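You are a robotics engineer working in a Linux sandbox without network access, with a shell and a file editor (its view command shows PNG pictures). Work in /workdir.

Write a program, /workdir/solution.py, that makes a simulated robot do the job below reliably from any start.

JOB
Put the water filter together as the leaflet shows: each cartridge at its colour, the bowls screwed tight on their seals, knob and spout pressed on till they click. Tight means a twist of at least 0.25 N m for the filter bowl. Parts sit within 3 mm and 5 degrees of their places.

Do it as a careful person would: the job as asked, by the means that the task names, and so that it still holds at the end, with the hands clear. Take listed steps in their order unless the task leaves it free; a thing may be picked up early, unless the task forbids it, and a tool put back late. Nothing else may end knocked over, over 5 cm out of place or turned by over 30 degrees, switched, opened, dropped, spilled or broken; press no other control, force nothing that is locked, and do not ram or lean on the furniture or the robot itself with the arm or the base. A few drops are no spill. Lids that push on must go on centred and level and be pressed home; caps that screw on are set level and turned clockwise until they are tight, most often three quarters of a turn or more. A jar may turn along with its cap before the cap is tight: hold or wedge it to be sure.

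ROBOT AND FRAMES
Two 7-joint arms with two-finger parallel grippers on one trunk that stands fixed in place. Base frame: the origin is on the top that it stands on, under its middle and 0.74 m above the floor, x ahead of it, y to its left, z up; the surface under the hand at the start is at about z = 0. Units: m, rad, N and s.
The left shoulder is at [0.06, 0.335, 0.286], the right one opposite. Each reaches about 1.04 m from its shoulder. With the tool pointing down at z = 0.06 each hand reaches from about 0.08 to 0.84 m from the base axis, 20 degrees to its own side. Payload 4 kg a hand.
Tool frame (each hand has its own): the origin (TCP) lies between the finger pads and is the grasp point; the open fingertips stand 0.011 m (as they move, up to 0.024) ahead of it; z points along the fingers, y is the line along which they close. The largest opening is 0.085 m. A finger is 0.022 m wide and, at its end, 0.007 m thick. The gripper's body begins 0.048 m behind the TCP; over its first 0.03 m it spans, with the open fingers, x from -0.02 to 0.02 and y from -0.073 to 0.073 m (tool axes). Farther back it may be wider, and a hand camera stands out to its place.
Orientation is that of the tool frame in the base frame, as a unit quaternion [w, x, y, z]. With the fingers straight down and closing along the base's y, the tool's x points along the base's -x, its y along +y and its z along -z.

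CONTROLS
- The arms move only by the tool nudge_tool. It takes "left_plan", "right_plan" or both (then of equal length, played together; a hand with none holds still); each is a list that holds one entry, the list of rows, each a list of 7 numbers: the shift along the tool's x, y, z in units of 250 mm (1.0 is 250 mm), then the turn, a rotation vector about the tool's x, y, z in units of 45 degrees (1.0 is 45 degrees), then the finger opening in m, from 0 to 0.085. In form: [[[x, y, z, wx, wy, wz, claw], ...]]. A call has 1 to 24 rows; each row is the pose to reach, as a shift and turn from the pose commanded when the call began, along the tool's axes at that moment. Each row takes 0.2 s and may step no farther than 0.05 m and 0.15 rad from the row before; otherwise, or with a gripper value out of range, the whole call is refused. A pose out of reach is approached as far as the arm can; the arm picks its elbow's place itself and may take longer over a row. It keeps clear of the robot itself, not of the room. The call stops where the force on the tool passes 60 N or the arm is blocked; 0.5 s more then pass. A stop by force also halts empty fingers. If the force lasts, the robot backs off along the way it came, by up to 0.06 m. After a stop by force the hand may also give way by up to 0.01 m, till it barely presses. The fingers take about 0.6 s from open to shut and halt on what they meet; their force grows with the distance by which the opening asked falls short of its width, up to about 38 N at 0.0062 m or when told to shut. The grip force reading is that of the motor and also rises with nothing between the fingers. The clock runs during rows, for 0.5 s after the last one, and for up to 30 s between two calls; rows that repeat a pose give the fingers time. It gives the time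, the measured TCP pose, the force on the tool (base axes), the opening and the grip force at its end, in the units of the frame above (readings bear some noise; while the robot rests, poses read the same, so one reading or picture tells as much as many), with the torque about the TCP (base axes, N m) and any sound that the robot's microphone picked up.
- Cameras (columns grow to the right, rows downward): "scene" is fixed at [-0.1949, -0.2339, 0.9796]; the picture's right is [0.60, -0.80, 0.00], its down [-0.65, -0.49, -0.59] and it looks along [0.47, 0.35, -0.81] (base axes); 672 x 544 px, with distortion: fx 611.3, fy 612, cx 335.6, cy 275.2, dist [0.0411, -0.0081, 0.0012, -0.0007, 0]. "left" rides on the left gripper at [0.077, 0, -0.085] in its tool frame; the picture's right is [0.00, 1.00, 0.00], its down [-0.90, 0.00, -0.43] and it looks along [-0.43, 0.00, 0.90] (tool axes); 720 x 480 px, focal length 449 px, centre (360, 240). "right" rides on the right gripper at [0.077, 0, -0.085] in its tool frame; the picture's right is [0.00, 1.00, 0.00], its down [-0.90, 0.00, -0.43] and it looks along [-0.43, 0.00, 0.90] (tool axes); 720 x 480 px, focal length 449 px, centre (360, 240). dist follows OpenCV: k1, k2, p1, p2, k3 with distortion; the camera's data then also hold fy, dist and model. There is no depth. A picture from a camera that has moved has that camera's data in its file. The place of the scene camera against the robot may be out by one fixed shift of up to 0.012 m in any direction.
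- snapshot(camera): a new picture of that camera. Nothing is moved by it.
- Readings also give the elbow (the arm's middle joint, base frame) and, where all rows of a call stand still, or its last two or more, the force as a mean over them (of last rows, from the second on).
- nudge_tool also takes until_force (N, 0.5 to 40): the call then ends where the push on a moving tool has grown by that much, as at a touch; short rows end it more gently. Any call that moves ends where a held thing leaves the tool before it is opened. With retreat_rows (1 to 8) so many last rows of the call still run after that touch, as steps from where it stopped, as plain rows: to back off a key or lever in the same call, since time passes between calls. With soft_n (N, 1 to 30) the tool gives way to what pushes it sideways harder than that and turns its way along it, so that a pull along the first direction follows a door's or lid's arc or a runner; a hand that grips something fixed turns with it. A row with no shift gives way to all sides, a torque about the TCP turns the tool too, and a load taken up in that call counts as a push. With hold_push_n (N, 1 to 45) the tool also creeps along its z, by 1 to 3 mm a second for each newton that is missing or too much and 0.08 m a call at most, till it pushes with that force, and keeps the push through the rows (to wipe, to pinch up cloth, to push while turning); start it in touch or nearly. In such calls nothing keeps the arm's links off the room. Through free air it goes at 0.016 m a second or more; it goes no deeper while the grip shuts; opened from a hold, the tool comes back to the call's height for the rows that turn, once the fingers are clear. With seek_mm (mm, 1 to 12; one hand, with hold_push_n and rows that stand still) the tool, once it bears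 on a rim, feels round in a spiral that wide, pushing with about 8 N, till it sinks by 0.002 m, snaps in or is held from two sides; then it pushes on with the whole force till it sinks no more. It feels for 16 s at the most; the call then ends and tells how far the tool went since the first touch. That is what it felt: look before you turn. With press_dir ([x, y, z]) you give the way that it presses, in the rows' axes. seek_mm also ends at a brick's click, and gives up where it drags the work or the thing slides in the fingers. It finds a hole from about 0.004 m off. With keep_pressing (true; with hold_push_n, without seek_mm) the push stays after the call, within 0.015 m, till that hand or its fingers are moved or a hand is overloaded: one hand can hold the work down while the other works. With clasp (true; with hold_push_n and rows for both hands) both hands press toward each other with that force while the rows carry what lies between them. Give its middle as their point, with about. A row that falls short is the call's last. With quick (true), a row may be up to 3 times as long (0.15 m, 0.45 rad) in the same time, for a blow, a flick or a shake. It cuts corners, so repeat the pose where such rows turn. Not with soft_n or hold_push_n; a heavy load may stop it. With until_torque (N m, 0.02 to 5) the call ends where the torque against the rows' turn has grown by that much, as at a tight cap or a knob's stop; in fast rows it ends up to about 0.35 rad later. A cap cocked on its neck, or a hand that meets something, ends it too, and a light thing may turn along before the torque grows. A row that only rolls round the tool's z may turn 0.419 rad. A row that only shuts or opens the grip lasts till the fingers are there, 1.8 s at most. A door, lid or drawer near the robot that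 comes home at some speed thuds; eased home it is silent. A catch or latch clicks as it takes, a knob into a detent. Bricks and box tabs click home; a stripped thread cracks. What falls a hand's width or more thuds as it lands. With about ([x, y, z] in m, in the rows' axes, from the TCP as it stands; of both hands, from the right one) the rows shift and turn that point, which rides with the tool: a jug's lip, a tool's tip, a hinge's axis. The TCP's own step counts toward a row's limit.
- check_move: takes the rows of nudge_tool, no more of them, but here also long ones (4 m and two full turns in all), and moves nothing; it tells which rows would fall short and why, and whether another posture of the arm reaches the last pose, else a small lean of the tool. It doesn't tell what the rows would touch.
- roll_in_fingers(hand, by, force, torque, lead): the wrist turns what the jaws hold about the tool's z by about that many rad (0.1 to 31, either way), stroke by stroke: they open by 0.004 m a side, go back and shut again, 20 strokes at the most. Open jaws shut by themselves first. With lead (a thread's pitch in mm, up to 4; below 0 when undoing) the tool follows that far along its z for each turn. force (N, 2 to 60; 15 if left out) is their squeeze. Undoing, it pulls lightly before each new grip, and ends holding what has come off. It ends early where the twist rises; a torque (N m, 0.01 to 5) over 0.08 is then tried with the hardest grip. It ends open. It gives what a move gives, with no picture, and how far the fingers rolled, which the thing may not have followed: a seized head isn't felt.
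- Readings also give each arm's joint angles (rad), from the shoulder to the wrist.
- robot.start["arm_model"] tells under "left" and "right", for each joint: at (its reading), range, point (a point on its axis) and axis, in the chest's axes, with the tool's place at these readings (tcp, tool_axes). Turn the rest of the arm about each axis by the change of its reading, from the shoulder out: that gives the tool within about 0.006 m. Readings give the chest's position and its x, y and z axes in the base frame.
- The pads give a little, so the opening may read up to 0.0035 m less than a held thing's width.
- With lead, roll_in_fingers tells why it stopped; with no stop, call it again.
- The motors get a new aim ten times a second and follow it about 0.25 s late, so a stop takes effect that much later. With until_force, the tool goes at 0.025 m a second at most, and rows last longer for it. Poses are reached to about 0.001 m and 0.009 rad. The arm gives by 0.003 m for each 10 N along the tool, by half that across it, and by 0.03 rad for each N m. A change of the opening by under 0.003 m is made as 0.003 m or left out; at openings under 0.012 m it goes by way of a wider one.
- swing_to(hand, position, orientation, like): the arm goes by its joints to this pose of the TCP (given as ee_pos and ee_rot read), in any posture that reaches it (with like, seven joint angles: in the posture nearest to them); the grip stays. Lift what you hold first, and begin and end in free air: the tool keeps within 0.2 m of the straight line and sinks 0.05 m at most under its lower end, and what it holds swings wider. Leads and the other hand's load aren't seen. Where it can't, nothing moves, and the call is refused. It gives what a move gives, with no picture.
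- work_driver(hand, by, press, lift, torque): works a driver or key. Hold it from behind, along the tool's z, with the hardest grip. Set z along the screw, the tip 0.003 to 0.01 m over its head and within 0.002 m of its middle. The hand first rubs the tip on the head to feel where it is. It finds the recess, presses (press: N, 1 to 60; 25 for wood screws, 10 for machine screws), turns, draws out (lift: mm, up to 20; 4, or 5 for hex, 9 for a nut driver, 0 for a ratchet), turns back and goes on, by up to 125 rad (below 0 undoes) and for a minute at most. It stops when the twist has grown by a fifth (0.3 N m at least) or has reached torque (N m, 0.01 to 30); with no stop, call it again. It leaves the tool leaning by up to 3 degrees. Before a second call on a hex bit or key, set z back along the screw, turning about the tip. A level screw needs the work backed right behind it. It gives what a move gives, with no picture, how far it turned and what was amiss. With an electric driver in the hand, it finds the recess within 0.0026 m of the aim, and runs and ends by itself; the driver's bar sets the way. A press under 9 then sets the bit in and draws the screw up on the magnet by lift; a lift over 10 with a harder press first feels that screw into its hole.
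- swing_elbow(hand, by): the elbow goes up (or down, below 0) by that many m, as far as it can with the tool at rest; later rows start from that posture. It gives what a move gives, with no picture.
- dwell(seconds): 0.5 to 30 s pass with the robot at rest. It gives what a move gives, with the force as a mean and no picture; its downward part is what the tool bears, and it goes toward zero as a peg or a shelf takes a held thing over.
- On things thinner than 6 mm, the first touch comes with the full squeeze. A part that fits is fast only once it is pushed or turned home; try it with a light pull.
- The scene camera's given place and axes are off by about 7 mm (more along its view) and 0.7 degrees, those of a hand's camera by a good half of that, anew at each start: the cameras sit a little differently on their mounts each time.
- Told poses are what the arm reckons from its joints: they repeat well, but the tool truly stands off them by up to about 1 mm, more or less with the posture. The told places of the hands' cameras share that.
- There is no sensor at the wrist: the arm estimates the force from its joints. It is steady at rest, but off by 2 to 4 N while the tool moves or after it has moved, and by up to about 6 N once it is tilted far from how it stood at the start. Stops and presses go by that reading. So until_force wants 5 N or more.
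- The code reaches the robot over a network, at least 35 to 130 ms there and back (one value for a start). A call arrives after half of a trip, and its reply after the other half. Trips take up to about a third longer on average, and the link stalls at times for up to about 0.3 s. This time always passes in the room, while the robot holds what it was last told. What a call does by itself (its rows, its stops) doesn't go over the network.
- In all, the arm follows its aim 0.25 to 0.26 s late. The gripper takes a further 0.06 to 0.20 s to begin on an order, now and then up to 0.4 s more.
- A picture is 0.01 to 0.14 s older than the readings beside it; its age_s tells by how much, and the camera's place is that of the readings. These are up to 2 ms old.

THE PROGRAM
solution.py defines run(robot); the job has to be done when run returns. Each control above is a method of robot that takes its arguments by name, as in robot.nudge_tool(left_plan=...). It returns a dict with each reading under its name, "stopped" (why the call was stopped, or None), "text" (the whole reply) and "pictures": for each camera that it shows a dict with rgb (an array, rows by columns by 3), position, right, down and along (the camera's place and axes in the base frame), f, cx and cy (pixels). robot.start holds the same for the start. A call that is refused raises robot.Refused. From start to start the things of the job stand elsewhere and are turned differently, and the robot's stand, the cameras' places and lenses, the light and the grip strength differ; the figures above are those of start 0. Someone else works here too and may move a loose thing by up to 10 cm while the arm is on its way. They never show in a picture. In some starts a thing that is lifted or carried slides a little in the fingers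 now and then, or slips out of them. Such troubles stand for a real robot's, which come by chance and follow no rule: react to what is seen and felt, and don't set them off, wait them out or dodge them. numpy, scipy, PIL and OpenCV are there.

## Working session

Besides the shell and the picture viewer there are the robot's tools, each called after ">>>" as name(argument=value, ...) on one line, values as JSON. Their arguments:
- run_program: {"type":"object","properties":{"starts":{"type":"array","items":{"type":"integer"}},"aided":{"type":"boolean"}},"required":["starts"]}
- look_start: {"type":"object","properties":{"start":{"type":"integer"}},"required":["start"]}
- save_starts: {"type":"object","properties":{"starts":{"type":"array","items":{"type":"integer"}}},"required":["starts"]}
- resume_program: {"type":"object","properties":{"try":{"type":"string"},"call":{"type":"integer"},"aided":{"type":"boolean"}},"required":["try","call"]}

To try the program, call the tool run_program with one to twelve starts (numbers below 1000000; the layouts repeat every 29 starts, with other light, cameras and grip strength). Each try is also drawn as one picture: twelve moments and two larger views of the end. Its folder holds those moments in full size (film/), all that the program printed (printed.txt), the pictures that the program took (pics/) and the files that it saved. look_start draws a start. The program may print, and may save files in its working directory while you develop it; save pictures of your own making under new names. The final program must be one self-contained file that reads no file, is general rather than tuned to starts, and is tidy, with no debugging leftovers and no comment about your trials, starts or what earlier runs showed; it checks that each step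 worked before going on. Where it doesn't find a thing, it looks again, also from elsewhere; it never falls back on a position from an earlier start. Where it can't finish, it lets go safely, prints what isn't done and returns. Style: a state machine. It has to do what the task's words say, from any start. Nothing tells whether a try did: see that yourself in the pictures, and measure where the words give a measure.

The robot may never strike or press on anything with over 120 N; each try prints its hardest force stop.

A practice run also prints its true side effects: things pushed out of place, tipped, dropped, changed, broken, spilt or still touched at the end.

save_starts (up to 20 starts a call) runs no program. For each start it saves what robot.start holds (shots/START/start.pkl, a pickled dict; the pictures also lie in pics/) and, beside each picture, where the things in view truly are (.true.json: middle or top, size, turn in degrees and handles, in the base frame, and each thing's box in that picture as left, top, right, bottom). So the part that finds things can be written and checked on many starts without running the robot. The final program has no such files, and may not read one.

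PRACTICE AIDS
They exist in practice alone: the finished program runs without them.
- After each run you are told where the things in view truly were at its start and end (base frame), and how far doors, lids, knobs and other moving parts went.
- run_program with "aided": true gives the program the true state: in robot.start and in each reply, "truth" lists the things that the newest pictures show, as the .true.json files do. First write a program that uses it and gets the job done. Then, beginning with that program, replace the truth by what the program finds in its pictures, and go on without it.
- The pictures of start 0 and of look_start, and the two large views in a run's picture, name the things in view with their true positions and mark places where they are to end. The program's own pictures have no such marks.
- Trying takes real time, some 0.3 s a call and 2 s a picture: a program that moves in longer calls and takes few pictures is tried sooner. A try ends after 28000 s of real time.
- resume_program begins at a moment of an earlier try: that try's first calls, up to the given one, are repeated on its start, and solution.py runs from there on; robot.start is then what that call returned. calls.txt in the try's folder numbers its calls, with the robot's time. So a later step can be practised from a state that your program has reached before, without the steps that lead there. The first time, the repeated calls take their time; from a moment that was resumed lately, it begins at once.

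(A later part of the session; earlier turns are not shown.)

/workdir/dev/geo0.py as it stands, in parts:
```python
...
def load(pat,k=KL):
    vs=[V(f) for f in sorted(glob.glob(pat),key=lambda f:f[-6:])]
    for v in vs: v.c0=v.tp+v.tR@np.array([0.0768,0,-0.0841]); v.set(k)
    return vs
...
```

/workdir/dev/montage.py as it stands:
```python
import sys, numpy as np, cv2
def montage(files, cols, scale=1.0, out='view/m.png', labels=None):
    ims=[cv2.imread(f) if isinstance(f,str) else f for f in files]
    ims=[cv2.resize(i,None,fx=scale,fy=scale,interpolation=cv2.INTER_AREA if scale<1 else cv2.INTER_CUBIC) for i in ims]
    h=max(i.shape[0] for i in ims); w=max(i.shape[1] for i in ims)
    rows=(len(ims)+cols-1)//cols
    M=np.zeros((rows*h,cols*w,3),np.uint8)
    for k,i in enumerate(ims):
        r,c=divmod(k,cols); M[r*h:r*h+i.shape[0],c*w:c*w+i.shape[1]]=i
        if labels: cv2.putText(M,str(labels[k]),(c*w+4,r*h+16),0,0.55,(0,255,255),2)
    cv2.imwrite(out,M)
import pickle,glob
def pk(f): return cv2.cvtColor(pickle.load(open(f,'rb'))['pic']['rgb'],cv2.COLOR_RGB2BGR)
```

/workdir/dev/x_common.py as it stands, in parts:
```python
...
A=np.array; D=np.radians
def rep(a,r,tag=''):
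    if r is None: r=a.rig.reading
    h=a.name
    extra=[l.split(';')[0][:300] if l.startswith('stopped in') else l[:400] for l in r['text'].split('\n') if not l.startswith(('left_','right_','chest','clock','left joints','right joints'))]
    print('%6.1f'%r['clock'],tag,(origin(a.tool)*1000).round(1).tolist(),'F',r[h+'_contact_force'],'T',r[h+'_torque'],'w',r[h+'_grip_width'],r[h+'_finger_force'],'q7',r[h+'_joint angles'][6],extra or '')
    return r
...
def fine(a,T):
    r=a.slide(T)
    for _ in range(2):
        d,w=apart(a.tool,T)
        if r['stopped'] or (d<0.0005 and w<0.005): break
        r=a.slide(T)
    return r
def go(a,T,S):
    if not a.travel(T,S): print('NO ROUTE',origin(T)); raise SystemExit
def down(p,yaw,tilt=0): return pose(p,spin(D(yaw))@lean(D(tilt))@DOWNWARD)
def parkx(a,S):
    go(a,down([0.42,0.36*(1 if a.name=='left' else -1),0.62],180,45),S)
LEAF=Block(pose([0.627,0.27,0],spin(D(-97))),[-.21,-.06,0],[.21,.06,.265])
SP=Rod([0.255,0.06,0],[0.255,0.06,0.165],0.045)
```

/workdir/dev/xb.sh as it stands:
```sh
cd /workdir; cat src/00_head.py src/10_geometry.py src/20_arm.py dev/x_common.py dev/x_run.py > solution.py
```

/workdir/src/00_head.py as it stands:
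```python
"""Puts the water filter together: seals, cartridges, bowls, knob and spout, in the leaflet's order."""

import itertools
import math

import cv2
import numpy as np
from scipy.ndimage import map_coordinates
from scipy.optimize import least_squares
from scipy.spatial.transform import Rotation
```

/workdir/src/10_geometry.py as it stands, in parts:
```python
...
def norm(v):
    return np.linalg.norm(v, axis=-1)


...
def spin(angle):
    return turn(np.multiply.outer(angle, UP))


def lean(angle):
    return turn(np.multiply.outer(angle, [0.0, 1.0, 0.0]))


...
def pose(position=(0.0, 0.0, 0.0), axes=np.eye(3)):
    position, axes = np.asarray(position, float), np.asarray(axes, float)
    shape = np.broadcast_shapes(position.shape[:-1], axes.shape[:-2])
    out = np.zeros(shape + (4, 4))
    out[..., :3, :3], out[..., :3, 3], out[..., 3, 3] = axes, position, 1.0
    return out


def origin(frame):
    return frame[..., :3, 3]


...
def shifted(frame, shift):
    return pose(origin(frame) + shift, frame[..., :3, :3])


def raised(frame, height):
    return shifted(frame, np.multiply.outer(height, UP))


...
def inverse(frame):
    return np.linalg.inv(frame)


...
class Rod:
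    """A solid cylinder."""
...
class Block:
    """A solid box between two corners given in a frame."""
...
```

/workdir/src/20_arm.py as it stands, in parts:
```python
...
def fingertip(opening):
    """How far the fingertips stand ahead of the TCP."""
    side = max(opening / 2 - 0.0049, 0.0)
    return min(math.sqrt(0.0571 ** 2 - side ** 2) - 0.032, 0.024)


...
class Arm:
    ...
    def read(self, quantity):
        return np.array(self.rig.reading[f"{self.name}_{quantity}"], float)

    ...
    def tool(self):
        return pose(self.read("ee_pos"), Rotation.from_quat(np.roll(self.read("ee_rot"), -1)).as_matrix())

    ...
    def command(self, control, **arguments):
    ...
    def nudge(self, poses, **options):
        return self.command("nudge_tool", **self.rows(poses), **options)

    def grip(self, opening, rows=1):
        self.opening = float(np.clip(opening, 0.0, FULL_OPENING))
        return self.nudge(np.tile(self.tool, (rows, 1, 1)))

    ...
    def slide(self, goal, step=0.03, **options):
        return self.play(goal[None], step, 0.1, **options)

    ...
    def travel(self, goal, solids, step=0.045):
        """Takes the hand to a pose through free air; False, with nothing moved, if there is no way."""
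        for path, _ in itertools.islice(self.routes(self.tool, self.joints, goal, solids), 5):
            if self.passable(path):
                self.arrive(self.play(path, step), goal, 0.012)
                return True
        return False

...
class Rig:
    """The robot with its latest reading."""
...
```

```bash
cd /workdir && d=$(ls -d runs/* | tail -1); cat $d/printed.txt;  python3 -c "
import sys; sys.path.insert(0,'dev')
from montage import *
fs=sorted(glob.glob('$d/pics/*_right.png'))[1:25]
ims=[cv2.imread(f)[180:480,180:540] for f in fs]
montage(ims,6,0.65,'view/m.png',[f.split('/')[-1][:3] for f in fs])"
```

```text
TRY 0.031 0.0
    grip 0.0576 47.5
    up tcp z 72.1 w 0.0 20.6 [([0.256, 0.159, 0.027], 5)] stopped in row 1 (ri
      0.0 35.0
      0.0 34.9
      0.0 35.2
    dwell tcp z 72.0 w 0.0 35.2 [([0.257, 0.159, 0.023], 11)] 
    dwell tcp z 72.0 w 0.0 35.0 [([0.257, 0.159, 0.023], 11)] 
    over tcp z 89.1 w 0.0 34.4 [] 
    down tcp z 84.2 w 0.0 34.8 [] stopped in row 5 (ri
    down tcp z 84.2 w 0.0 34.9 [] stopped in row 3 (ri
    down tcp z 84.2 w 0.0 35.0 [] stopped in row 3 (ri
    down tcp z 84.2 w 0.0 35.2 [] stopped in row 3 (ri
    down tcp z 84.2 w 0.0 34.8 [] stopped in row 3 (ri
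    open tcp z 99.9 w 0.0704 0.0 [] 
TRY 0.031 0.046
    grip 0.0584 48.4
    up tcp z 70.7 w 0.0512 23.0 [] 
      0.0512 22.6
      0.0512 22.7
      0.0512 22.9
    dwell tcp z 70.7 w 0.0512 22.9 [] 
    dwell tcp z 70.8 w 0.0512 22.9 [] 
    over tcp z 89.5 w 0.0456 0.1 [] stopped in row 5 (ri
    down tcp z 74.5 w 0.0456 0.0 [] 
    down tcp z 70.2 w 0.0456 0.0 [] 
    down tcp z 66.2 w 0.0461 0.4 [] 
    down tcp z 62.7 w 0.0461 1.6 [] 
    down tcp z 57.4 w 0.0461 1.2 [] 
    open tcp z 100.6 w 0.0701 0.0 [] 
TRY 0.031 0.051
    grip 0.0512 0.4
    up tcp z 70.8 w 0.0512 0.0 [([0.233, 0.351, 0.003], 180)] 
      0.0512 0.2
      0.0512 0.0
      0.0512 0.0
    dwell tcp z 70.3 w 0.0512 0.0 [([0.233, 0.351, 0.003], 180)] 
    dwell tcp z 70.3 w 0.0512 0.1 [([0.233, 0.351, 0.003], 180)] 
```

View /workdir/view/m.png

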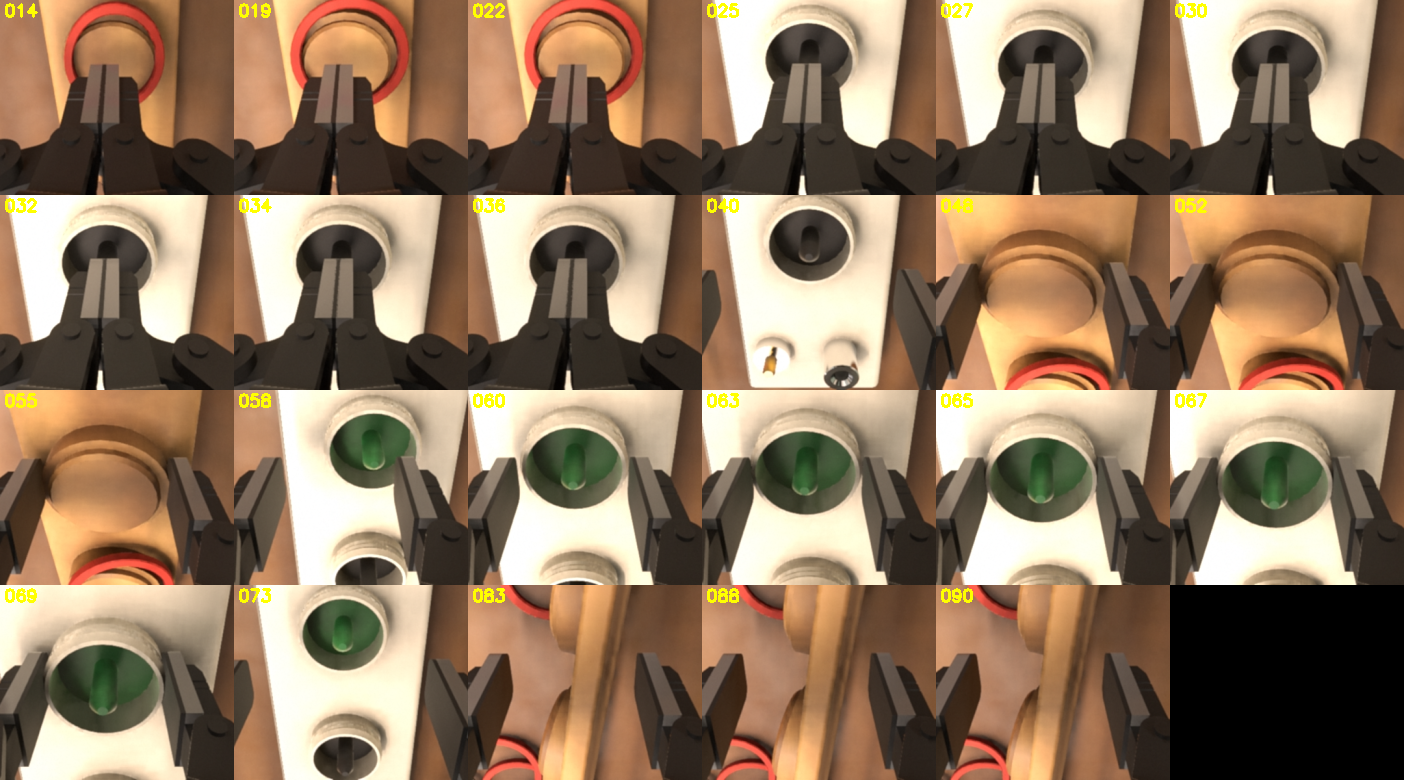

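```bash
cd /workdir && d=$(ls -d runs/* | tail -1); ls $d/film; tail -2 $d/calls.txt; python3 -c "
import sys; sys.path.insert(0,'dev')
from montage import *
im=cv2.imread('$d/film.png'); print(im.shape); h=im.shape[0]
cv2.imwrite('view/m.png',im[int(h*0.55):])"
```

```text
00_0s.png
01_6s.png
02_12s.png
03_24s.png
04_29s.png
05_34s.png
06_40s.png
07_48s.png
08_54s.png
09_65s.png
10_70s.png
11_74s.png
77 73.4 s dwell
78 73.5 s snapshot
(1000, 1280, 3)
```

View /workdir/view/m.png

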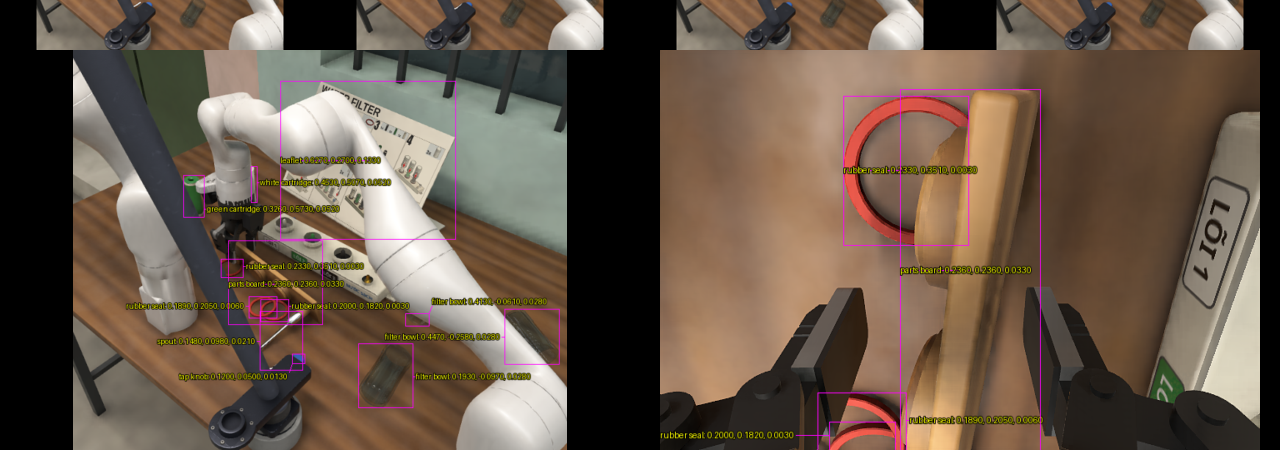

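```bash
cd /workdir && cat > dev/x_run.py <<'EOF'
def run(robot):
    rig=Rig(robot); L,R=rig.arms['left'],rig.arms['right']
    S=[LEAF,SP,Rod([0.177,0.42,0],[0.177,0.42,0.104],0.02),Block(pose(),[0.34,0,0],[0.445,0.38,0.056])]
    parkx(L,S)
    a=R
    def st(tag):
        r=robot.snapshot(camera='right')
        t=[t for t in r.get('truth',[]) if 'seal' in t['name'] and norm(A(t['centre'])[:2]-origin(a.tool)[:2])<0.06]
        print('   ',tag,'tcp z %.1f'%(a.tool[2,3]*1000),'w',a.width,a.squeeze,[(x['centre'],x['tilt']) for x in t], (rig.reading['stopped'] or '')[:20])
        return t[0]['centre'] if t else None
    G=down([0,0,0],-90,0)
    at=lambda p,z: shifted(G,list(p[:2])+[z])
    s=[0.2515,0.1596]
    a.opening=0.072
    go(a,at(s,0.08),S)
    for k in range(5):
        fine(a,at(s,0.029)); a.grip(0.063); a.grip(0.0572); print('    grip',a.width,a.squeeze)
        a.slide(at(s,0.045),0.02); c=st('up')
        if c[2]>0.03: break
        a.grip(0.072); s=c
    p=[0.15,0.17]
    a.slide(at(s,0.06)); a.slide(at(p,0.06)); st('over'); a.slide(at(p,0.03)); a.grip(0.072); p=st('down')
    for w in (0.056,0.054,0.05,0.044):
        print('TRY',w)
        a.slide(at(p,0.04)); fine(a,at(p,fingertip(w)+0.0005)); a.grip(0.063); a.grip(w); st('grip')
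        a.command('dwell',seconds=1); print('     ',a.width,a.squeeze)
        a.slide(at(p,0.05),0.015); st('up')
        a.command('dwell',seconds=2); st('dwell')
        a.slide(at(p,0.028)); a.grip(0.072); p=st('open')
EOF
bash dev/xb.sh
```

```text
(no output)
```

>>> run_program(starts=[58], aided=true)

```text
start 58: the program ran to its end; ended at 70 s after 78 calls; force stops 0; side effects: none; picture: runs/013_start58/film.png
truly, at the start (base frame, m): rubber seal middle [0.244, 0.319, 0.023], turned -87.0 degrees; white cartridge middle [0.453, 0.507, 0.052], turned -85.0 degrees; rubber seal middle [0.248, 0.239, 0.023], turned -87.0 degrees; green cartridge middle [0.326, 0.573, 0.052], turned 80.0 degrees; rubber seal middle [0.252, 0.16, 0.023], turned -87.0 degrees; filter bowl middle [0.193, -0.097, 0.028], turned -83.0 degrees; filter bowl middle [0.413, -0.061, 0.028], turned 94.0 degrees; filter bowl middle [0.447, -0.258, 0.028], turned 146.0 degrees; spout middle [0.257, 0.055, 0.086], turned 3.0 degrees; tap knob middle [0.12, 0.05, 0.013], turned 103.0 degrees; leaflet middle [0.627, 0.27, 0.133], turned -97.0 degrees; parts board middle [0.249, 0.208, 0.016], turned -87.0 degrees
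truly, at the end (base frame, m): rubber seal middle [0.244, 0.319, 0.023], turned -87.0 degrees; white cartridge middle [0.453, 0.507, 0.052], turned -85.0 degrees; rubber seal middle [0.248, 0.239, 0.023], turned -87.0 degrees; green cartridge middle [0.326, 0.573, 0.052], turned 80.0 degrees; rubber seal middle [0.154, 0.171, 0.003], turned -90.0 degrees; filter bowl middle [0.193, -0.097, 0.028], turned -83.0 degrees; filter bowl middle [0.413, -0.061, 0.028], turned 94.0 degrees; filter bowl middle [0.447, -0.258, 0.028], turned 146.0 degrees; spout middle [0.257, 0.055, 0.086], turned 3.0 degrees; tap knob middle [0.12, 0.05, 0.013], turned 103.0 degrees; parts board middle [0.249, 0.208, 0.016], turned -87.0 degrees
    grip 0.0576 1.8
    up tcp z 44.2 w 0.0576 0.9 [([0.251, 0.159, 0.031], 0)] 
    over tcp z 59.5 w 0.0576 0.4 [([0.149, 0.169, 0.047], 1)] 
    down tcp z 29.2 w 0.0723 0.1 [([0.151, 0.171, 0.003], 0)] 
TRY 0.056
    grip tcp z 21.0 w 0.0568 1.5 [([0.151, 0.171, 0.003], 0)] 
      0.0563 0.3
    up tcp z 49.8 w 0.0563 0.1 [([0.151, 0.171, 0.003], 0)] 
    dwell tcp z 49.6 w 0.0563 0.1 [([0.151, 0.171, 0.003], 0)] 
    open tcp z 27.7 w 0.0723 0.2 [([0.151, 0.171, 0.003], 0)] 
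TRY 0.054
    grip tcp z 21.6 w 0.0547 0.7 [([0.151, 0.171, 0.003], 0)] 
      0.0552 1.1
    up tcp z 50.1 w 0.0544 0.1 [([0.15, 0.171, 0.003], 0)] 
    dwell tcp z 49.7 w 0.0544 0.0 [([0.15, 0.171, 0.003], 0)] 
    open tcp z 28.1 w 0.0723 0.0 [([0.15, 0.171, 0.003], 0)] 
TRY 0.05
    grip tcp z 21.9 w 0.0509 2.3 [([0.15, 0.171, 0.003], 0)] 
      0.0512 1.4
    up tcp z 50.8 w 0.0504 0.0 [([0.15, 0.171, 0.003], 0)] 
    dwell tcp z 50.7 w 0.0504 0.0 [([0.15, 0.171, 0.003], 0)] 
    open tcp z 27.9 w 0.0723 0.1 [([0.15, 0.171, 0.003], 0)] 
TRY 0.044
    grip tcp z 26.3 w 0.0448 2.0 [([0.154, 0.172, 0.002], 0)] 
      0.0448 1.6
    up tcp z 46.4 w 0.0445 0.1 [([0.154, 0.171, 0.003], 0)] 
    dwell tcp z 46.0 w 0.0445 0.0 [([0.154, 0.171, 0.003], 0)] 
    open tcp z 27.5 w 0.0723 0.1 [([0.154, 0.171, 0.003], 0)]
```

```bash
cd /workdir && d=$(ls -d runs/* | tail -1); cat $d/printed.txt | head -12;  python3 -c "
import sys; sys.path.insert(0,'dev')
from montage import *
fs=sorted(glob.glob('$d/pics/*_right.png'))[1:25]
ims=[cv2.imread(f)[180:480,180:540] for f in fs]
montage(ims,6,0.65,'view/m.png',[f.split('/')[-1][:3] for f in fs])"
```

```text
    grip 0.0576 1.8
    up tcp z 44.2 w 0.0576 0.9 [([0.251, 0.159, 0.031], 0)] 
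    over tcp z 59.5 w 0.0576 0.4 [([0.149, 0.169, 0.047], 1)] 
    down tcp z 29.2 w 0.0723 0.1 [([0.151, 0.171, 0.003], 0)] 
TRY 0.056
    grip tcp z 21.0 w 0.0568 1.5 [([0.151, 0.171, 0.003], 0)] 
      0.0563 0.3
    up tcp z 49.8 w 0.0563 0.1 [([0.151, 0.171, 0.003], 0)] 
    dwell tcp z 49.6 w 0.0563 0.1 [([0.151, 0.171, 0.003], 0)] 
    open tcp z 27.7 w 0.0723 0.2 [([0.151, 0.171, 0.003], 0)] 
TRY 0.054
    grip tcp z 21.6 w 0.0547 0.7 [([0.151, 0.171, 0.003], 0)] 
```

View /workdir/view/m.png

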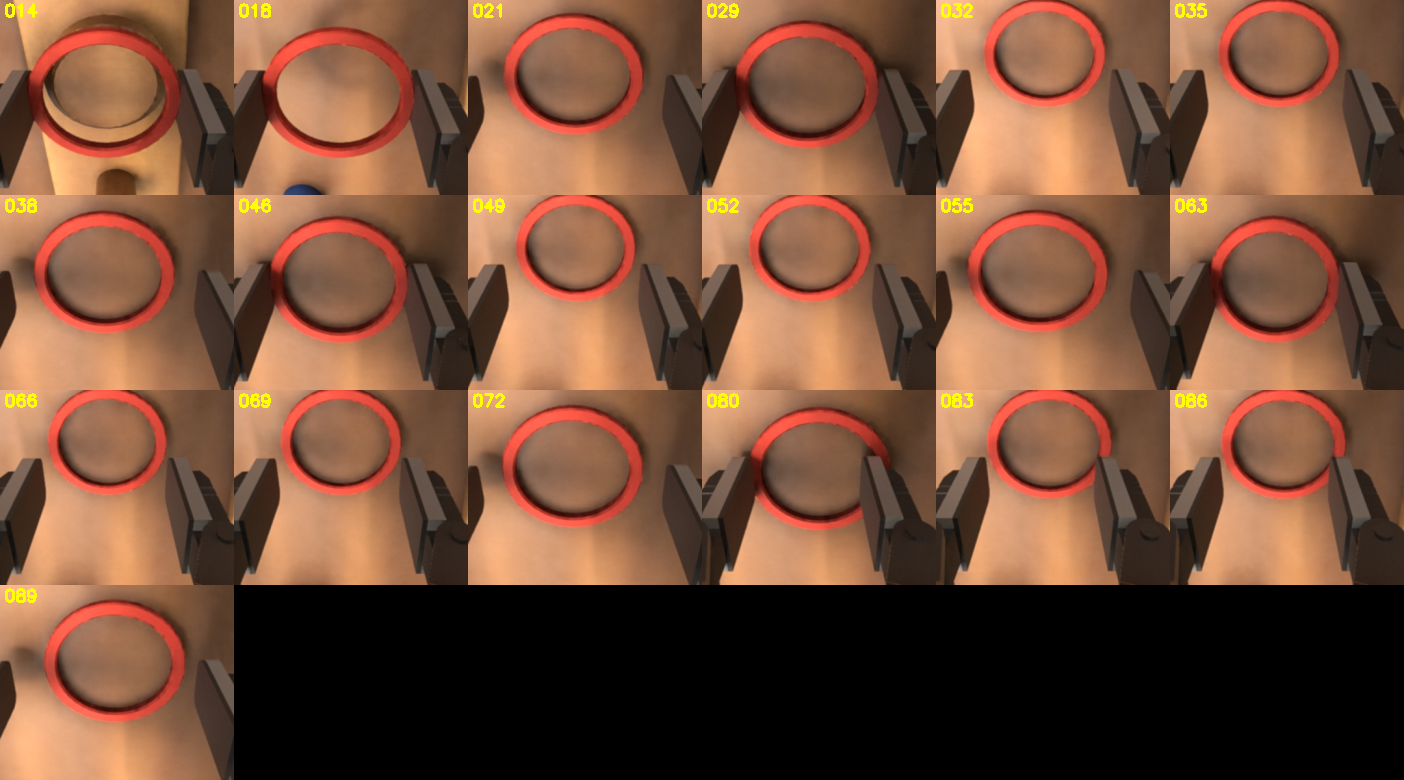

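```bash
cd /workdir && sed -n 10,20p runs/013_start58/calls.txt; cat > dev/x_run.py <<'EOF'
def run(robot):
    rig=Rig(robot); L,R=rig.arms['left'],rig.arms['right']
    a=R; a.opening=0.0572
    def st(tag):
        r=robot.snapshot(camera='right')
        t=[t for t in r.get('truth',[]) if 'seal' in t['name'] and norm(A(t['centre'])[:2]-origin(a.tool)[:2])<0.06]
        print('   ',tag,'tcp',(origin(a.tool)*1000).round(1),'w',a.width,a.squeeze,[(x['centre'],x['tilt']) for x in t], (rig.reading['stopped'] or '')[:20])
        return t[0]['centre'] if t else None
    G=down([0,0,0],-90,0)
    at=lambda p,z: shifted(G,list(p[:2])+[z])
    p=[0.15,0.17]
    st('start')
    for k in range(2):
        a.slide(at(p,0.15),0.045); a.slide(at(p,0.06),0.045); st('shaken')
    a.command('dwell',seconds=10); st('dwell')
    a.grip(0.054); st('more')
    a.command('dwell',seconds=1); p=st('dwell')
    a.grip(0.03)
    # wall grip: right finger outside, at +x side
    q=[p[0]-0.0268,p[1]]
    a.slide(at(q,0.05)); a.grip(0.02); fine(a,at(q,0.0245)); a.grip(0.0); st('wall')
    a.slide(at(q,0.09)); st('up')
    n=[0.3948-0.0268,0.1515]
    a.slide(at(n,0.09)); c=st('over')
    n=[n[0]+0.3948-c[0],n[1]+0.1515-c[1]]
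    fine(a,at(n,0.082)); st('over'); rep(a,a.slide(at(n,0.065),0.003,until_force=5),'down'); st('down')
    a.grip(0.012); st('open'); a.slide(at(n,0.12)); st('left')
EOF
cat >> dev/x_common.py <<'EOF'
EOF
bash dev/xb.sh; python3 - <<'EOF'
import pickle
s=pickle.load(open('/workdir/shots/0/start.pkl','rb')); print(s.keys())
EOF
```

```text
10 14.6 s nudge_tool
11 15.4 s nudge_tool
12 15.5 s snapshot
13 16.2 s nudge_tool
14 17.6 s nudge_tool
15 17.7 s snapshot
16 18.5 s nudge_tool
17 19.4 s nudge_tool
18 19.5 s snapshot
19 20.3 s nudge_tool
20 21.1 s nudge_tool
dict_keys(['stopped', 'text', 'clock', 'left_ee_pos', 'left_ee_rot', 'left_contact_force', 'left_torque', 'left_grip_width', 'left_finger_force', 'left_joint angles', 'left_elbow', 'right_ee_pos', 'right_ee_rot', 'right_contact_force', 'right_torque', 'right_grip_width', 'right_finger_force', 'right_joint angles', 'right_elbow', 'chest position', 'chest axes', 'pictures', 'arm_model'])
```

>>> resume_program(try="013_start58", call=17, aided=true)

```text
start 58: the program ran to its end; ended at 55 s after 35 calls; force stops 0; side effects: none; picture: runs/014_start58/film.png
truly, at the start (base frame, m): rubber seal middle [0.244, 0.319, 0.023], turned -87.0 degrees; white cartridge middle [0.453, 0.507, 0.052], turned -85.0 degrees; rubber seal middle [0.248, 0.239, 0.023], turned -87.0 degrees; green cartridge middle [0.326, 0.573, 0.052], turned 80.0 degrees; rubber seal middle [0.252, 0.16, 0.023], turned -87.0 degrees; filter bowl middle [0.193, -0.097, 0.028], turned -83.0 degrees; filter bowl middle [0.413, -0.061, 0.028], turned 94.0 degrees; filter bowl middle [0.447, -0.258, 0.028], turned 146.0 degrees; spout middle [0.257, 0.055, 0.086], turned 3.0 degrees; tap knob middle [0.12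, 0.05, 0.013], turned 103.0 degrees; leaflet middle [0.627, 0.27, 0.133], turned -97.0 degrees; parts board middle [0.249, 0.208, 0.016], turned -87.0 degrees
truly, at the end (base frame, m): rubber seal middle [0.244, 0.319, 0.023], turned -87.0 degrees; white cartridge middle [0.453, 0.507, 0.052], turned -85.0 degrees; rubber seal middle [0.248, 0.239, 0.023], turned -87.0 degrees; green cartridge middle [0.326, 0.573, 0.052], turned 80.0 degrees; rubber seal middle [0.395, 0.152, 0.037], turned -77.0 degrees; filter bowl middle [0.193, -0.097, 0.028], turned -83.0 degrees; filter bowl middle [0.413, -0.061, 0.028], turned 94.0 degrees; spout middle [0.257, 0.055, 0.086], turned 3.0 degrees; tap knob middle [0.12, 0.05, 0.013], turned 103.0 degrees; parts board middle [0.249, 0.208, 0.016], turned -87.0 degrees; leaflet middle [0.627, 0.27, 0.133], turned -97.0 degrees
    start tcp [150.5 170.7  29.3] w 0.0723 0.1 [([0.151, 0.171, 0.003], 0)] 
    shaken tcp [149.5 170.2  59.7] w 0.0573 0.0 [([0.151, 0.171, 0.003], 0)] 
    shaken tcp [149.7 171.   58.7] w 0.0573 0.1 [([0.151, 0.171, 0.003], 0)] 
    dwell tcp [149.8 170.2  59.6] w 0.0573 0.1 [([0.151, 0.171, 0.003], 0)] 
    more tcp [149.8 170.2  59.6] w 0.0544 0.1 [([0.151, 0.171, 0.003], 0)] 
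    dwell tcp [149.8 170.2  59.6] w 0.0544 0.1 [([0.151, 0.171, 0.003], 0)] 
    wall tcp [123.8 170.2  24.3] w 0.0067 48.0 [([0.149, 0.17, 0.003], 0)] 
    up tcp [123.9 170.8  90.4] w 0.0067 47.9 [([0.15, 0.171, 0.069], 0)] 
    over tcp [368.3 152.8  89.4] w 0.0067 47.8 [([0.394, 0.152, 0.067], 0)] 
    over tcp [369.1 151.   80.8] w 0.0067 47.5 [([0.394, 0.151, 0.059], 0)] 
  52.6 down [368.6, 150.8, 74.4] F [-0.5, 0.5, 2.3] T [-0.19, 0.04, 0.09] w 0.0067 47.3 q7 0.696 ['stopped in row 5 (right hand): the force on the tool changed by as much as was asked']
    down tcp [368.6 150.8  74.4] w 0.0067 47.3 [([0.394, 0.151, 0.053], 0)] stopped in row 5 (ri
    open tcp [368.7 150.8  74.4] w 0.012 0.1 [([0.395, 0.152, 0.037], 0)] 
    left tcp [368.  150.3 120.4] w 0.012 0.1 [([0.395, 0.152, 0.037], 0)]
```

```bash
cd /workdir && python3 - <<'EOF'
s=open('dev/x_run.py').read()
s=s[:s.index("    a.grip(0.03)")]
open('dev/x_run.py','w').write(s)
EOF
bash dev/xb.sh
```

```text
(no output)
```

>>> resume_program(try="013_start58", call=14, aided=true)

```text
start 58: the program ran to its end; ended at 36 s after 13 calls; force stops 0; side effects: none; picture: runs/015_start58/film.png
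truly, at the start (base frame, m): rubber seal middle [0.244, 0.319, 0.023], turned -87.0 degrees; white cartridge middle [0.453, 0.507, 0.052], turned -85.0 degrees; rubber seal middle [0.248, 0.239, 0.023], turned -87.0 degrees; green cartridge middle [0.326, 0.573, 0.052], turned 80.0 degrees; rubber seal middle [0.252, 0.16, 0.023], turned -87.0 degrees; filter bowl middle [0.193, -0.097, 0.028], turned -83.0 degrees; filter bowl middle [0.413, -0.061, 0.028], turned 94.0 degrees; filter bowl middle [0.447, -0.258, 0.028], turned 146.0 degrees; spout middle [0.257, 0.055, 0.086], turned 3.0 degrees; tap knob middle [0.12, 0.05, 0.013], turned 103.0 degrees; leaflet middle [0.627, 0.27, 0.133], turned -97.0 degrees; parts board middle [0.249, 0.208, 0.016], turned -87.0 degrees
truly, at the end (base frame, m): rubber seal middle [0.244, 0.319, 0.023], turned -87.0 degrees; white cartridge middle [0.453, 0.507, 0.052], turned -85.0 degrees; rubber seal middle [0.248, 0.239, 0.023], turned -87.0 degrees; green cartridge middle [0.326, 0.573, 0.052], turned 80.0 degrees; rubber seal middle [0.143, 0.173, 0.003], turned -95.0 degrees; filter bowl middle [0.193, -0.097, 0.028], turned -83.0 degrees; filter bowl middle [0.413, -0.061, 0.028], turned 94.0 degrees; filter bowl middle [0.447, -0.258, 0.028], turned 146.0 degrees; spout middle [0.257, 0.055, 0.086], turned 3.0 degrees; tap knob middle [0.12, 0.05, 0.013], turned 103.0 degrees; parts board middle [0.249, 0.208, 0.016], turned -87.0 degrees
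    start tcp [149.1 168.8  59.2] w 0.0576 0.7 [([0.149, 0.169, 0.047], 1)] 
    shaken tcp [150.4 170.5  58.9] w 0.0573 0.0 [([0.143, 0.173, 0.003], 0)] 
    shaken tcp [149.6 170.9  60.2] w 0.0573 0.1 [([0.143, 0.173, 0.003], 0)] 
    dwell tcp [149.6 170.8  60.1] w 0.0573 0.1 [([0.143, 0.173, 0.003], 0)] 
    more tcp [149.6 170.7  60. ] w 0.0544 0.0 [([0.143, 0.173, 0.003], 0)] 
    dwell tcp [149.6 170.8  60.1] w 0.0544 0.0 [([0.143, 0.173, 0.003], 0)]
```

```bash
cd /workdir && cat > dev/x_run.py <<'EOF'
def run(robot):
    rig=Rig(robot); L,R=rig.arms['left'],rig.arms['right']
    S=[LEAF,SP,Rod([0.177,0.42,0],[0.177,0.42,0.104],0.02),Block(pose(),[0.34,0,0],[0.445,0.38,0.056])]
    parkx(L,S)
    a=R
    def st(tag):
        r=robot.snapshot(camera='right')
        t=[t for t in r.get('truth',[]) if 'seal' in t['name'] and norm(A(t['centre'])[:2]-origin(a.tool)[:2])<0.045]
        b=[(t['centre'],t['yaw']) for t in r.get('truth',[]) if 'board' in t['name']]
        print('   ',tag,'tcp',(origin(a.tool)*1000).round(1),'w',a.width,a.squeeze,[(x['centre'],x['tilt']) for x in t],b, (rig.reading['stopped'] or '')[:20])
        return t[0]['centre'] if t else None
    NECK=[[0.395,0.3276],[0.3949,0.2396],[0.3948,0.1515]]
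    for s,az,pre,n in [([0.2517,0.1596],90,-10,NECK[2]),([0.2477,0.2394],0,0,NECK[1]),([0.244,0.319],-90,-10,None)]:
        F0=pose(s+[0.0225],spin(D(az)))
        T=down(s+[0.0225],-90,0)
        if pre: T=pose(origin(T),spin(D(az))@lean(D(pre))@spin(D(-az))@T[:3,:3])
        T=T@pose([0,0,-0.0135])
        G=inverse(F0)@T
        a.opening=0.07
        go(a,raised(T,0.04),S); fine(a,T); a.grip(0.063); a.grip(0.055); st('grip')
        path=np.array([F0@pose([d,0,z],lean(D(al)))@G for d,al,z in [(0.001,6,0.0013),(0.002,12,0.0025),(0.005,15,0.0025),(0.008,18,0.0025),(0.010,20,0.002)]])
        a.nudge(path); st('cocked'); a.grip(0.068); c=st('open'); a.slide(raised(a.tool,0.04)); c=st('up')
        hi=A(c)+spin(D(az))@lean(D(20))@[-0.0268,0,0]
        yaw=-90 if az==0 else 180 if az==90 else 0
        W=down([hi[0],hi[1],0.027+0.024],yaw,0)
        a.opening=0.02
        if not a.travel(raised(W,0.03),S): W=down(origin(W),yaw+180); go(a,raised(W,0.03),S)
        fine(a,W); st('at wall'); a.grip(0); st('wall'); a.slide(raised(W,0.04)); c=st('up')
        if n is None: break
        off=A(c)-origin(a.tool); P=shifted(a.tool,A(n+[0.06])-A(c))
        a.slide(raised(P,0.02)); fine(a,P); rep(a,a.slide(raised(P,-0.015),0.003,until_force=5),'down'); a.grip(0.012); a.slide(raised(P,0.04)); st('placed')
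EOF
bash dev/xb.sh
```

```text
(no output)
```

>>> run_program(starts=[58], aided=true)

```text
start 58: the program ran to its end; ended at 62 s after 66 calls; force stops 0; side effects: none; picture: runs/016_start58/film.png
truly, at the start (base frame, m): rubber seal middle [0.244, 0.319, 0.023], turned -87.0 degrees; white cartridge middle [0.453, 0.507, 0.052], turned -85.0 degrees; rubber seal middle [0.248, 0.239, 0.023], turned -87.0 degrees; green cartridge middle [0.326, 0.573, 0.052], turned 80.0 degrees; rubber seal middle [0.252, 0.16, 0.023], turned -87.0 degrees; filter bowl middle [0.193, -0.097, 0.028], turned -83.0 degrees; filter bowl middle [0.413, -0.061, 0.028], turned 94.0 degrees; filter bowl middle [0.447, -0.258, 0.028], turned 146.0 degrees; spout middle [0.257, 0.055, 0.086], turned 3.0 degrees; tap knob middle [0.12, 0.05, 0.013], turned 103.0 degrees; leaflet middle [0.627, 0.27, 0.133], turned -97.0 degrees; parts board middle [0.249, 0.208, 0.016], turned -87.0 degrees
truly, at the end (base frame, m): rubber seal middle [0.248, 0.314, 0.023], turned -87.0 degrees; white cartridge middle [0.453, 0.507, 0.052], turned -85.0 degrees; rubber seal middle [0.255, 0.235, 0.023], turned -88.0 degrees; green cartridge middle [0.326, 0.573, 0.052], turned 80.0 degrees; rubber seal middle [0.341, 0.245, 0.027], turned 27.0 degrees; filter bowl middle [0.193, -0.097, 0.028], turned -83.0 degrees; filter bowl middle [0.413, -0.061, 0.028], turned 94.0 degrees; filter bowl middle [0.447, -0.258, 0.028], turned 146.0 degrees; spout middle [0.26, 0.051, 0.086], turned 3.0 degrees; tap knob middle [0.12, 0.05, 0.013], turned 103.0 degrees; parts board middle [0.253, 0.203, 0.016], turned -87.0 degrees; leaflet middle [0.627, 0.27, 0.133],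 turned -97.0 degrees
    grip tcp [251.5 156.9  35.7] w 0.0579 10.1 [([0.252, 0.16, 0.023], 0)] [([0.249, 0.208, 0.016], -87.0)] 
    cocked tcp [251.4 171.3  37.9] w 0.056 1.1 [([0.251, 0.171, 0.026], 17)] [([0.249, 0.207, 0.016], -87.0)] 
    open tcp [251.5 171.7  38.3] w 0.068 0.2 [([0.252, 0.172, 0.022], 19)] [([0.249, 0.207, 0.016], -87.0)] 
    up tcp [251.1 171.5  78.2] w 0.068 0.0 [([0.252, 0.172, 0.022], 19)] [([0.249, 0.207, 0.016], -87.0)] 
    at wall tcp [252.2 147.2  50.4] w 0.0195 0.0 [([0.252, 0.167, 0.022], 19)] [([0.249, 0.203, 0.016], -87.0)] 
    wall tcp [252.1 147.4  51.1] w 0.008 48.1 [([0.252, 0.172, 0.023], 18)] [([0.249, 0.203, 0.016], -87.0)] 
    up tcp [252.  146.3  90.8] w 0.008 48.0 [([0.252, 0.171, 0.062], 18)] [([0.249, 0.203, 0.016], -87.0)] 
  32.3 down [395.0, 127.1, 74.4] F [0.1, 1.1, 2.3] T [-0.13, 0.03, 0.13] w 0.0077 48.1 q7 -0.592 
    placed tcp [394.6 126.9 129.2] w 0.012 0.1 [([0.394, 0.155, 0.102], 14)] [([0.249, 0.203, 0.016], -87.0)] 
    grip tcp [248.  239.3  36. ] w 0.0576 7.5 [([0.248, 0.235, 0.023], 0)] [([0.251, 0.203, 0.016], -88.0)] 
    cocked tcp [260.9 239.8  40. ] w 0.0573 4.2 [([0.256, 0.235, 0.028], 16)] [([0.252, 0.203, 0.016], -87.0)] 
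    open tcp [260.7 239.6  39.8] w 0.068 0.1 [([0.256, 0.235, 0.023], 11), ([0.219, 0.237, 0.02], 40)] [([0.252, 0.203, 0.016], -87.0)] 
    up tcp [262.1 238.7  76. ] w 0.068 0.1 [([0.256, 0.235, 0.023], 11), ([0.219, 0.237, 0.02], 40)] [([0.252, 0.203, 0.016], -87.0)] 
    at wall tcp [230.4 235.4  51.5] w 0.0195 0.1 [([0.253, 0.235, 0.023], 5), ([0.207, 0.238, 0.018], 33)] [([0.252, 0.203, 0.016], -87.0)] 
    wall tcp [229.9 234.3  51.5] w 0.008 47.6 [([0.255, 0.235, 0.023], 6), ([0.209, 0.235, 0.019], 34)] [([0.253, 0.203, 0.016], -87.0)] 
    up tcp [230.6 235.3  90.2] w 0.008 47.9 [([0.255, 0.235, 0.023], 6), ([0.21, 0.236, 0.058], 34)] [([0.253, 0.203, 0.016], -87.0)] 
  59.4 down [370.9, 240.0, 111.8] F [-0.7, 1.6, 1.3] T [-0.21, -0.08, 0.11] w 0.008 47.9 q7 0.562 
    placed tcp [370.3 239.7 168.2] w 0.0115 0.1 [([0.341, 0.245, 0.027], 65)] [([0.253, 0.203, 0.016], -87.0)] 
NO ROUTE [0.244      0.32134425 0.0757949 ]
```

```bash
cd /workdir && d=$(ls -d runs/* | tail -1); cat $d/printed.txt | head -10;  python3 -c "
import sys; sys.path.insert(0,'dev')
from montage import *
fs=sorted(glob.glob('$d/pics/*_right.png'))[1:25]
ims=[cv2.imread(f)[140:480,160:560] for f in fs]
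montage(ims,8,0.48,'view/m.png',[f.split('/')[-1][:3] for f in fs])"
```

```text
    grip tcp [251.5 156.9  35.7] w 0.0579 10.1 [([0.252, 0.16, 0.023], 0)] [([0.249, 0.208, 0.016], -87.0)] 
    cocked tcp [251.4 171.3  37.9] w 0.056 1.1 [([0.251, 0.171, 0.026], 17)] [([0.249, 0.207, 0.016], -87.0)] 
    open tcp [251.5 171.7  38.3] w 0.068 0.2 [([0.252, 0.172, 0.022], 19)] [([0.249, 0.207, 0.016], -87.0)] 
    up tcp [251.1 171.5  78.2] w 0.068 0.0 [([0.252, 0.172, 0.022], 19)] [([0.249, 0.207, 0.016], -87.0)] 
    at wall tcp [252.2 147.2  50.4] w 0.0195 0.0 [([0.252, 0.167, 0.022], 19)] [([0.249, 0.203, 0.016], -87.0)] 
    wall tcp [252.1 147.4  51.1] w 0.008 48.1 [([0.252, 0.172, 0.023], 18)] [([0.249, 0.203, 0.016], -87.0)] 
    up tcp [252.  146.3  90.8] w 0.008 48.0 [([0.252, 0.171, 0.062], 18)] [([0.249, 0.203, 0.016], -87.0)] 
  32.3 down [395.0, 127.1, 74.4] F [0.1, 1.1, 2.3] T [-0.13, 0.03, 0.13] w 0.0077 48.1 q7 -0.592 
    placed tcp [394.6 126.9 129.2] w 0.012 0.1 [([0.394, 0.155, 0.102], 14)] [([0.249, 0.203, 0.016], -87.0)] 
    grip tcp [248.  239.3  36. ] w 0.0576 7.5 [([0.248, 0.235, 0.023], 0)] [([0.251, 0.203, 0.016], -88.0)] 
```

View /workdir/view/m.png

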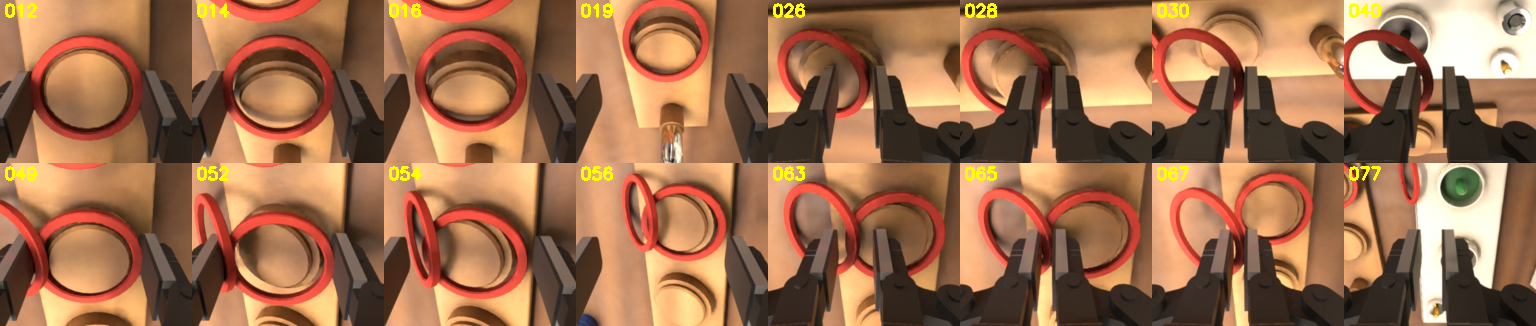

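```bash
cd /workdir && cat > dev/x_run.py <<'EOF'
def run(robot):
    rig=Rig(robot); L,R=rig.arms['left'],rig.arms['right']
    S=[LEAF,SP,Rod([0.177,0.42,0],[0.177,0.42,0.104],0.02),Block(pose(),[0.34,0,0],[0.445,0.38,0.056])]
    parkx(L,S)
    a=R
    def st(tag):
        r=robot.snapshot(camera='right')
        t=[t for t in r.get('truth',[]) if 'seal' in t['name'] and norm(A(t['centre'])[:2]-origin(a.tool)[:2])<0.045]
        b=[(t['centre'],t['yaw']) for t in r.get('truth',[]) if 'board' in t['name']]
        print('   ',tag,'tcp',(origin(a.tool)*1000).round(1),'w',a.width,a.squeeze,[(x['centre'],x['tilt']) for x in t],b, (rig.reading['stopped'] or '')[:20])
        return t[0] if t else None
    NECK=[[0.395,0.3276],[0.3949,0.2396],[0.3948,0.1515]]
    for s,az,pt,dd,n in [([0.2517,0.1596],0,10,0.010,NECK[2]),([0.2477,0.2394],180,16,0.012,NECK[1]),([0.244,0.319],0,13,0.011,None)]:
        F0=pose(s+[0.0225],spin(D(az)))
        T=down(s+[0.0225],-90,0)@pose([0,0,-0.0155])
        G=inverse(F0)@T
        a.opening=0.07
        go(a,raised(T,0.04),S); fine(a,T); a.grip(0.063); a.grip(0.055); print(a.width,a.squeeze)
        path=np.array([F0@pose([d,0,z],lean(D(al)))@G for d,al,z in [(0.001,6,0.0013),(0.002,12,0.0022),(0.005,15,0.0022),(0.008,18,0.0022),(dd,20,0.0015)]])
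        a.nudge(path); st('cocked'); a.grip(0.068); a.slide(raised(a.tool,0.03)); t=st('up')
        c=t['centre']; tilt=t['tilt']
        hi=A(c)+spin(D(az))@lean(D(tilt))@[-0.0268,0,0]
        W=pose(hi,spin(D(az))@lean(D(pt))@spin(D(-az))@T[:3,:3])@pose([0,0,-0.024+0.002])
        a.opening=0.016
        a.slide(raised(W,0.025)); a.slide(raised(W,0.005)); rep(a,a.slide(W,0.003,until_force=5),'lower'); st('at wall'); a.grip(0); a.slide(raised(W,0.04)); t=st('up')
        if n is None: break
        Fh=pose(t['centre'],spin(D(az))@lean(D(t['tilt']))); H=inverse(Fh)@a.tool
        P=pose(n+[0.058],spin(D(az))@lean(D(6)))@H
        a.slide(raised(a.tool,0.02)); a.slide(raised(P,0.02)); fine(a,P); st('over'); rep(a,a.slide(raised(P,-0.012),0.003,until_force=5),'down'); st('down'); a.grip(0.022); a.slide(raised(P,0.04)); st('placed')
EOF
bash dev/xb.sh
```

```text
(no output)
```

>>> run_program(starts=[58], aided=true)

```text
start 58: the program ran to its end; ended at 74 s after 82 calls; force stops 0; side effects: wf seal0 is still touched; picture: runs/017_start58/film.png
truly, at the start (base frame, m): rubber seal middle [0.244, 0.319, 0.023], turned -87.0 degrees; white cartridge middle [0.453, 0.507, 0.052], turned -85.0 degrees; rubber seal middle [0.248, 0.239, 0.023], turned -87.0 degrees; green cartridge middle [0.326, 0.573, 0.052], turned 80.0 degrees; rubber seal middle [0.252, 0.16, 0.023], turned -87.0 degrees; filter bowl middle [0.193, -0.097, 0.028], turned -83.0 degrees; filter bowl middle [0.413, -0.061, 0.028], turned 94.0 degrees; filter bowl middle [0.447, -0.258, 0.028], turned 146.0 degrees; spout middle [0.257, 0.055, 0.086], turned 3.0 degrees; tap knob middle [0.12, 0.05, 0.013], turned 103.0 degrees; leaflet middle [0.627, 0.27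, 0.133], turned -97.0 degrees; parts board middle [0.249, 0.208, 0.016], turned -87.0 degrees
truly, at the end (base frame, m): rubber seal middle [0.253, 0.32, 0.063], turned -88.0 degrees; white cartridge middle [0.453, 0.507, 0.052], turned -85.0 degrees; rubber seal middle [0.396, 0.24, 0.037], turned -87.0 degrees; green cartridge middle [0.326, 0.573, 0.052], turned 80.0 degrees; rubber seal middle [0.394, 0.152, 0.037], turned -89.0 degrees; filter bowl middle [0.193, -0.097, 0.028], turned -83.0 degrees; filter bowl middle [0.413, -0.061, 0.028], turned 94.0 degrees; filter bowl middle [0.447, -0.258, 0.028], turned 146.0 degrees; spout middle [0.257, 0.056, 0.086], turned 3.0 degrees; tap knob middle [0.12, 0.05, 0.013], turned 103.0 degrees; parts board middle [0.248, 0.208, 0.016], turned -87.0 degrees; leaflet middle [0.627, 0.27, 0.133], turned -97.0 degrees
], -87.0)] 
  21.7 lower [239.9, 159.8, 52.7] F [-1.0, 1.3, 0.3] T [-0.15, -0.15, 0.13] w 0.0163 0.0 q7 0.613 
    at wall tcp [239.9 159.8  52.7] w 0.0163 0.0 [([0.261, 0.16, 0.022], 19)] [([0.249, 0.207, 0.016], -87.0)] 
    up tcp [239.8 159.6  93. ] w 0.0072 47.6 [([0.26, 0.159, 0.063], 19)] [([0.249, 0.207, 0.016], -87.0)] 
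    over tcp [368.8 151.4  83.2] w 0.0072 47.8 [([0.395, 0.151, 0.059], 6)] [([0.249, 0.207, 0.016], -87.0)] 
  30.3 down [368.5, 152.5, 74.0] F [0.1, 0.7, 0.8] T [-0.05, -0.07, 0.18] w 0.0072 47.2 q7 0.635 ['stopped in row 5 (right hand): the force on the tool changed by as much as was asked']
    down tcp [368.5 152.5  74. ] w 0.0072 47.2 [([0.395, 0.153, 0.049], 5)] [([0.249, 0.207, 0.016], -87.0)] stopped in row 5 (ri
    placed tcp [369.6 151.8 122.9] w 0.0221 0.0 [([0.394, 0.152, 0.037], 0)] [([0.249, 0.207, 0.016], -87.0)] 
0.0579 13.3
    cocked tcp [231.  239.4  39.3] w 0.0579 11.7 [([0.236, 0.239, 0.025], 19)] [([0.249, 0.207, 0.016], -87.0)] 
    up tcp [230.8 239.   69.2] w 0.0685 0.1 [([0.236, 0.239, 0.022], 20)] [([0.249, 0.207, 0.016], -87.0)] 
  45.7 lower [255.1, 238.4, 52.2] F [0.7, 1.0, 1.0] T [-0.23, 0.12, 0.05] w 0.0157 0.0 q7 0.216 
    at wall tcp [255.1 238.4  52.2] w 0.0157 0.0 [([0.236, 0.239, 0.022], 20)] [([0.249, 0.207, 0.016], -87.0)] 
    up tcp [254.4 238.6  92.9] w 0.0072 47.7 [([0.237, 0.239, 0.063], 19)] [([0.249, 0.207, 0.016], -87.0)] 
    over tcp [418.  239.3  83.9] w 0.0072 47.9 [([0.394, 0.24, 0.059], 6)] [([0.249, 0.207, 0.016], -87.0)] 
  54.9 down [418.9, 239.2, 75.0] F [0.5, 1.1, 1.1] T [-0.27, 0.19, 0.05] w 0.0072 48.0 q7 0.614 ['stopped in row 5 (right hand): the force on the tool changed by as much as was asked']
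    down tcp [418.9 239.2  75. ] w 0.0072 48.0 [([0.395, 0.24, 0.05], 6)] [([0.249, 0.207, 0.016], -87.0)] stopped in row 5 (ri
    placed tcp [417.4 239.6 123.1] w 0.0221 0.1 [([0.396, 0.24, 0.037], 0)] [([0.249, 0.207, 0.016], -87.0)] 
0.0579 9.3
    cocked tcp [259.8 319.   39.2] w 0.0579 9.1 [([0.255, 0.32, 0.025], 20)] [([0.248, 0.208, 0.016], -87.0)] 
    up tcp [260.2 319.5  68. ] w 0.0685 0.0 [([0.254, 0.321, 0.022], 21)] [([0.248, 0.208, 0.016], -87.0)] 
  72.1 lower [233.7, 321.1, 53.3] F [0.6, 1.7, 0.4] T [-0.2, -0.02, 0.27] w 0.0163 0.0 q7 0.422 
    at wall tcp [233.7 321.1  53.3] w 0.0163 0.0 [([0.254, 0.321, 0.022], 21)] [([0.248, 0.208, 0.016], -87.0)] 
    up tcp [233.7 320.6  93.5] w 0.0072 48.4 [([0.253, 0.32, 0.063], 19)] [([0.248, 0.208, 0.016], -87.0)]
```

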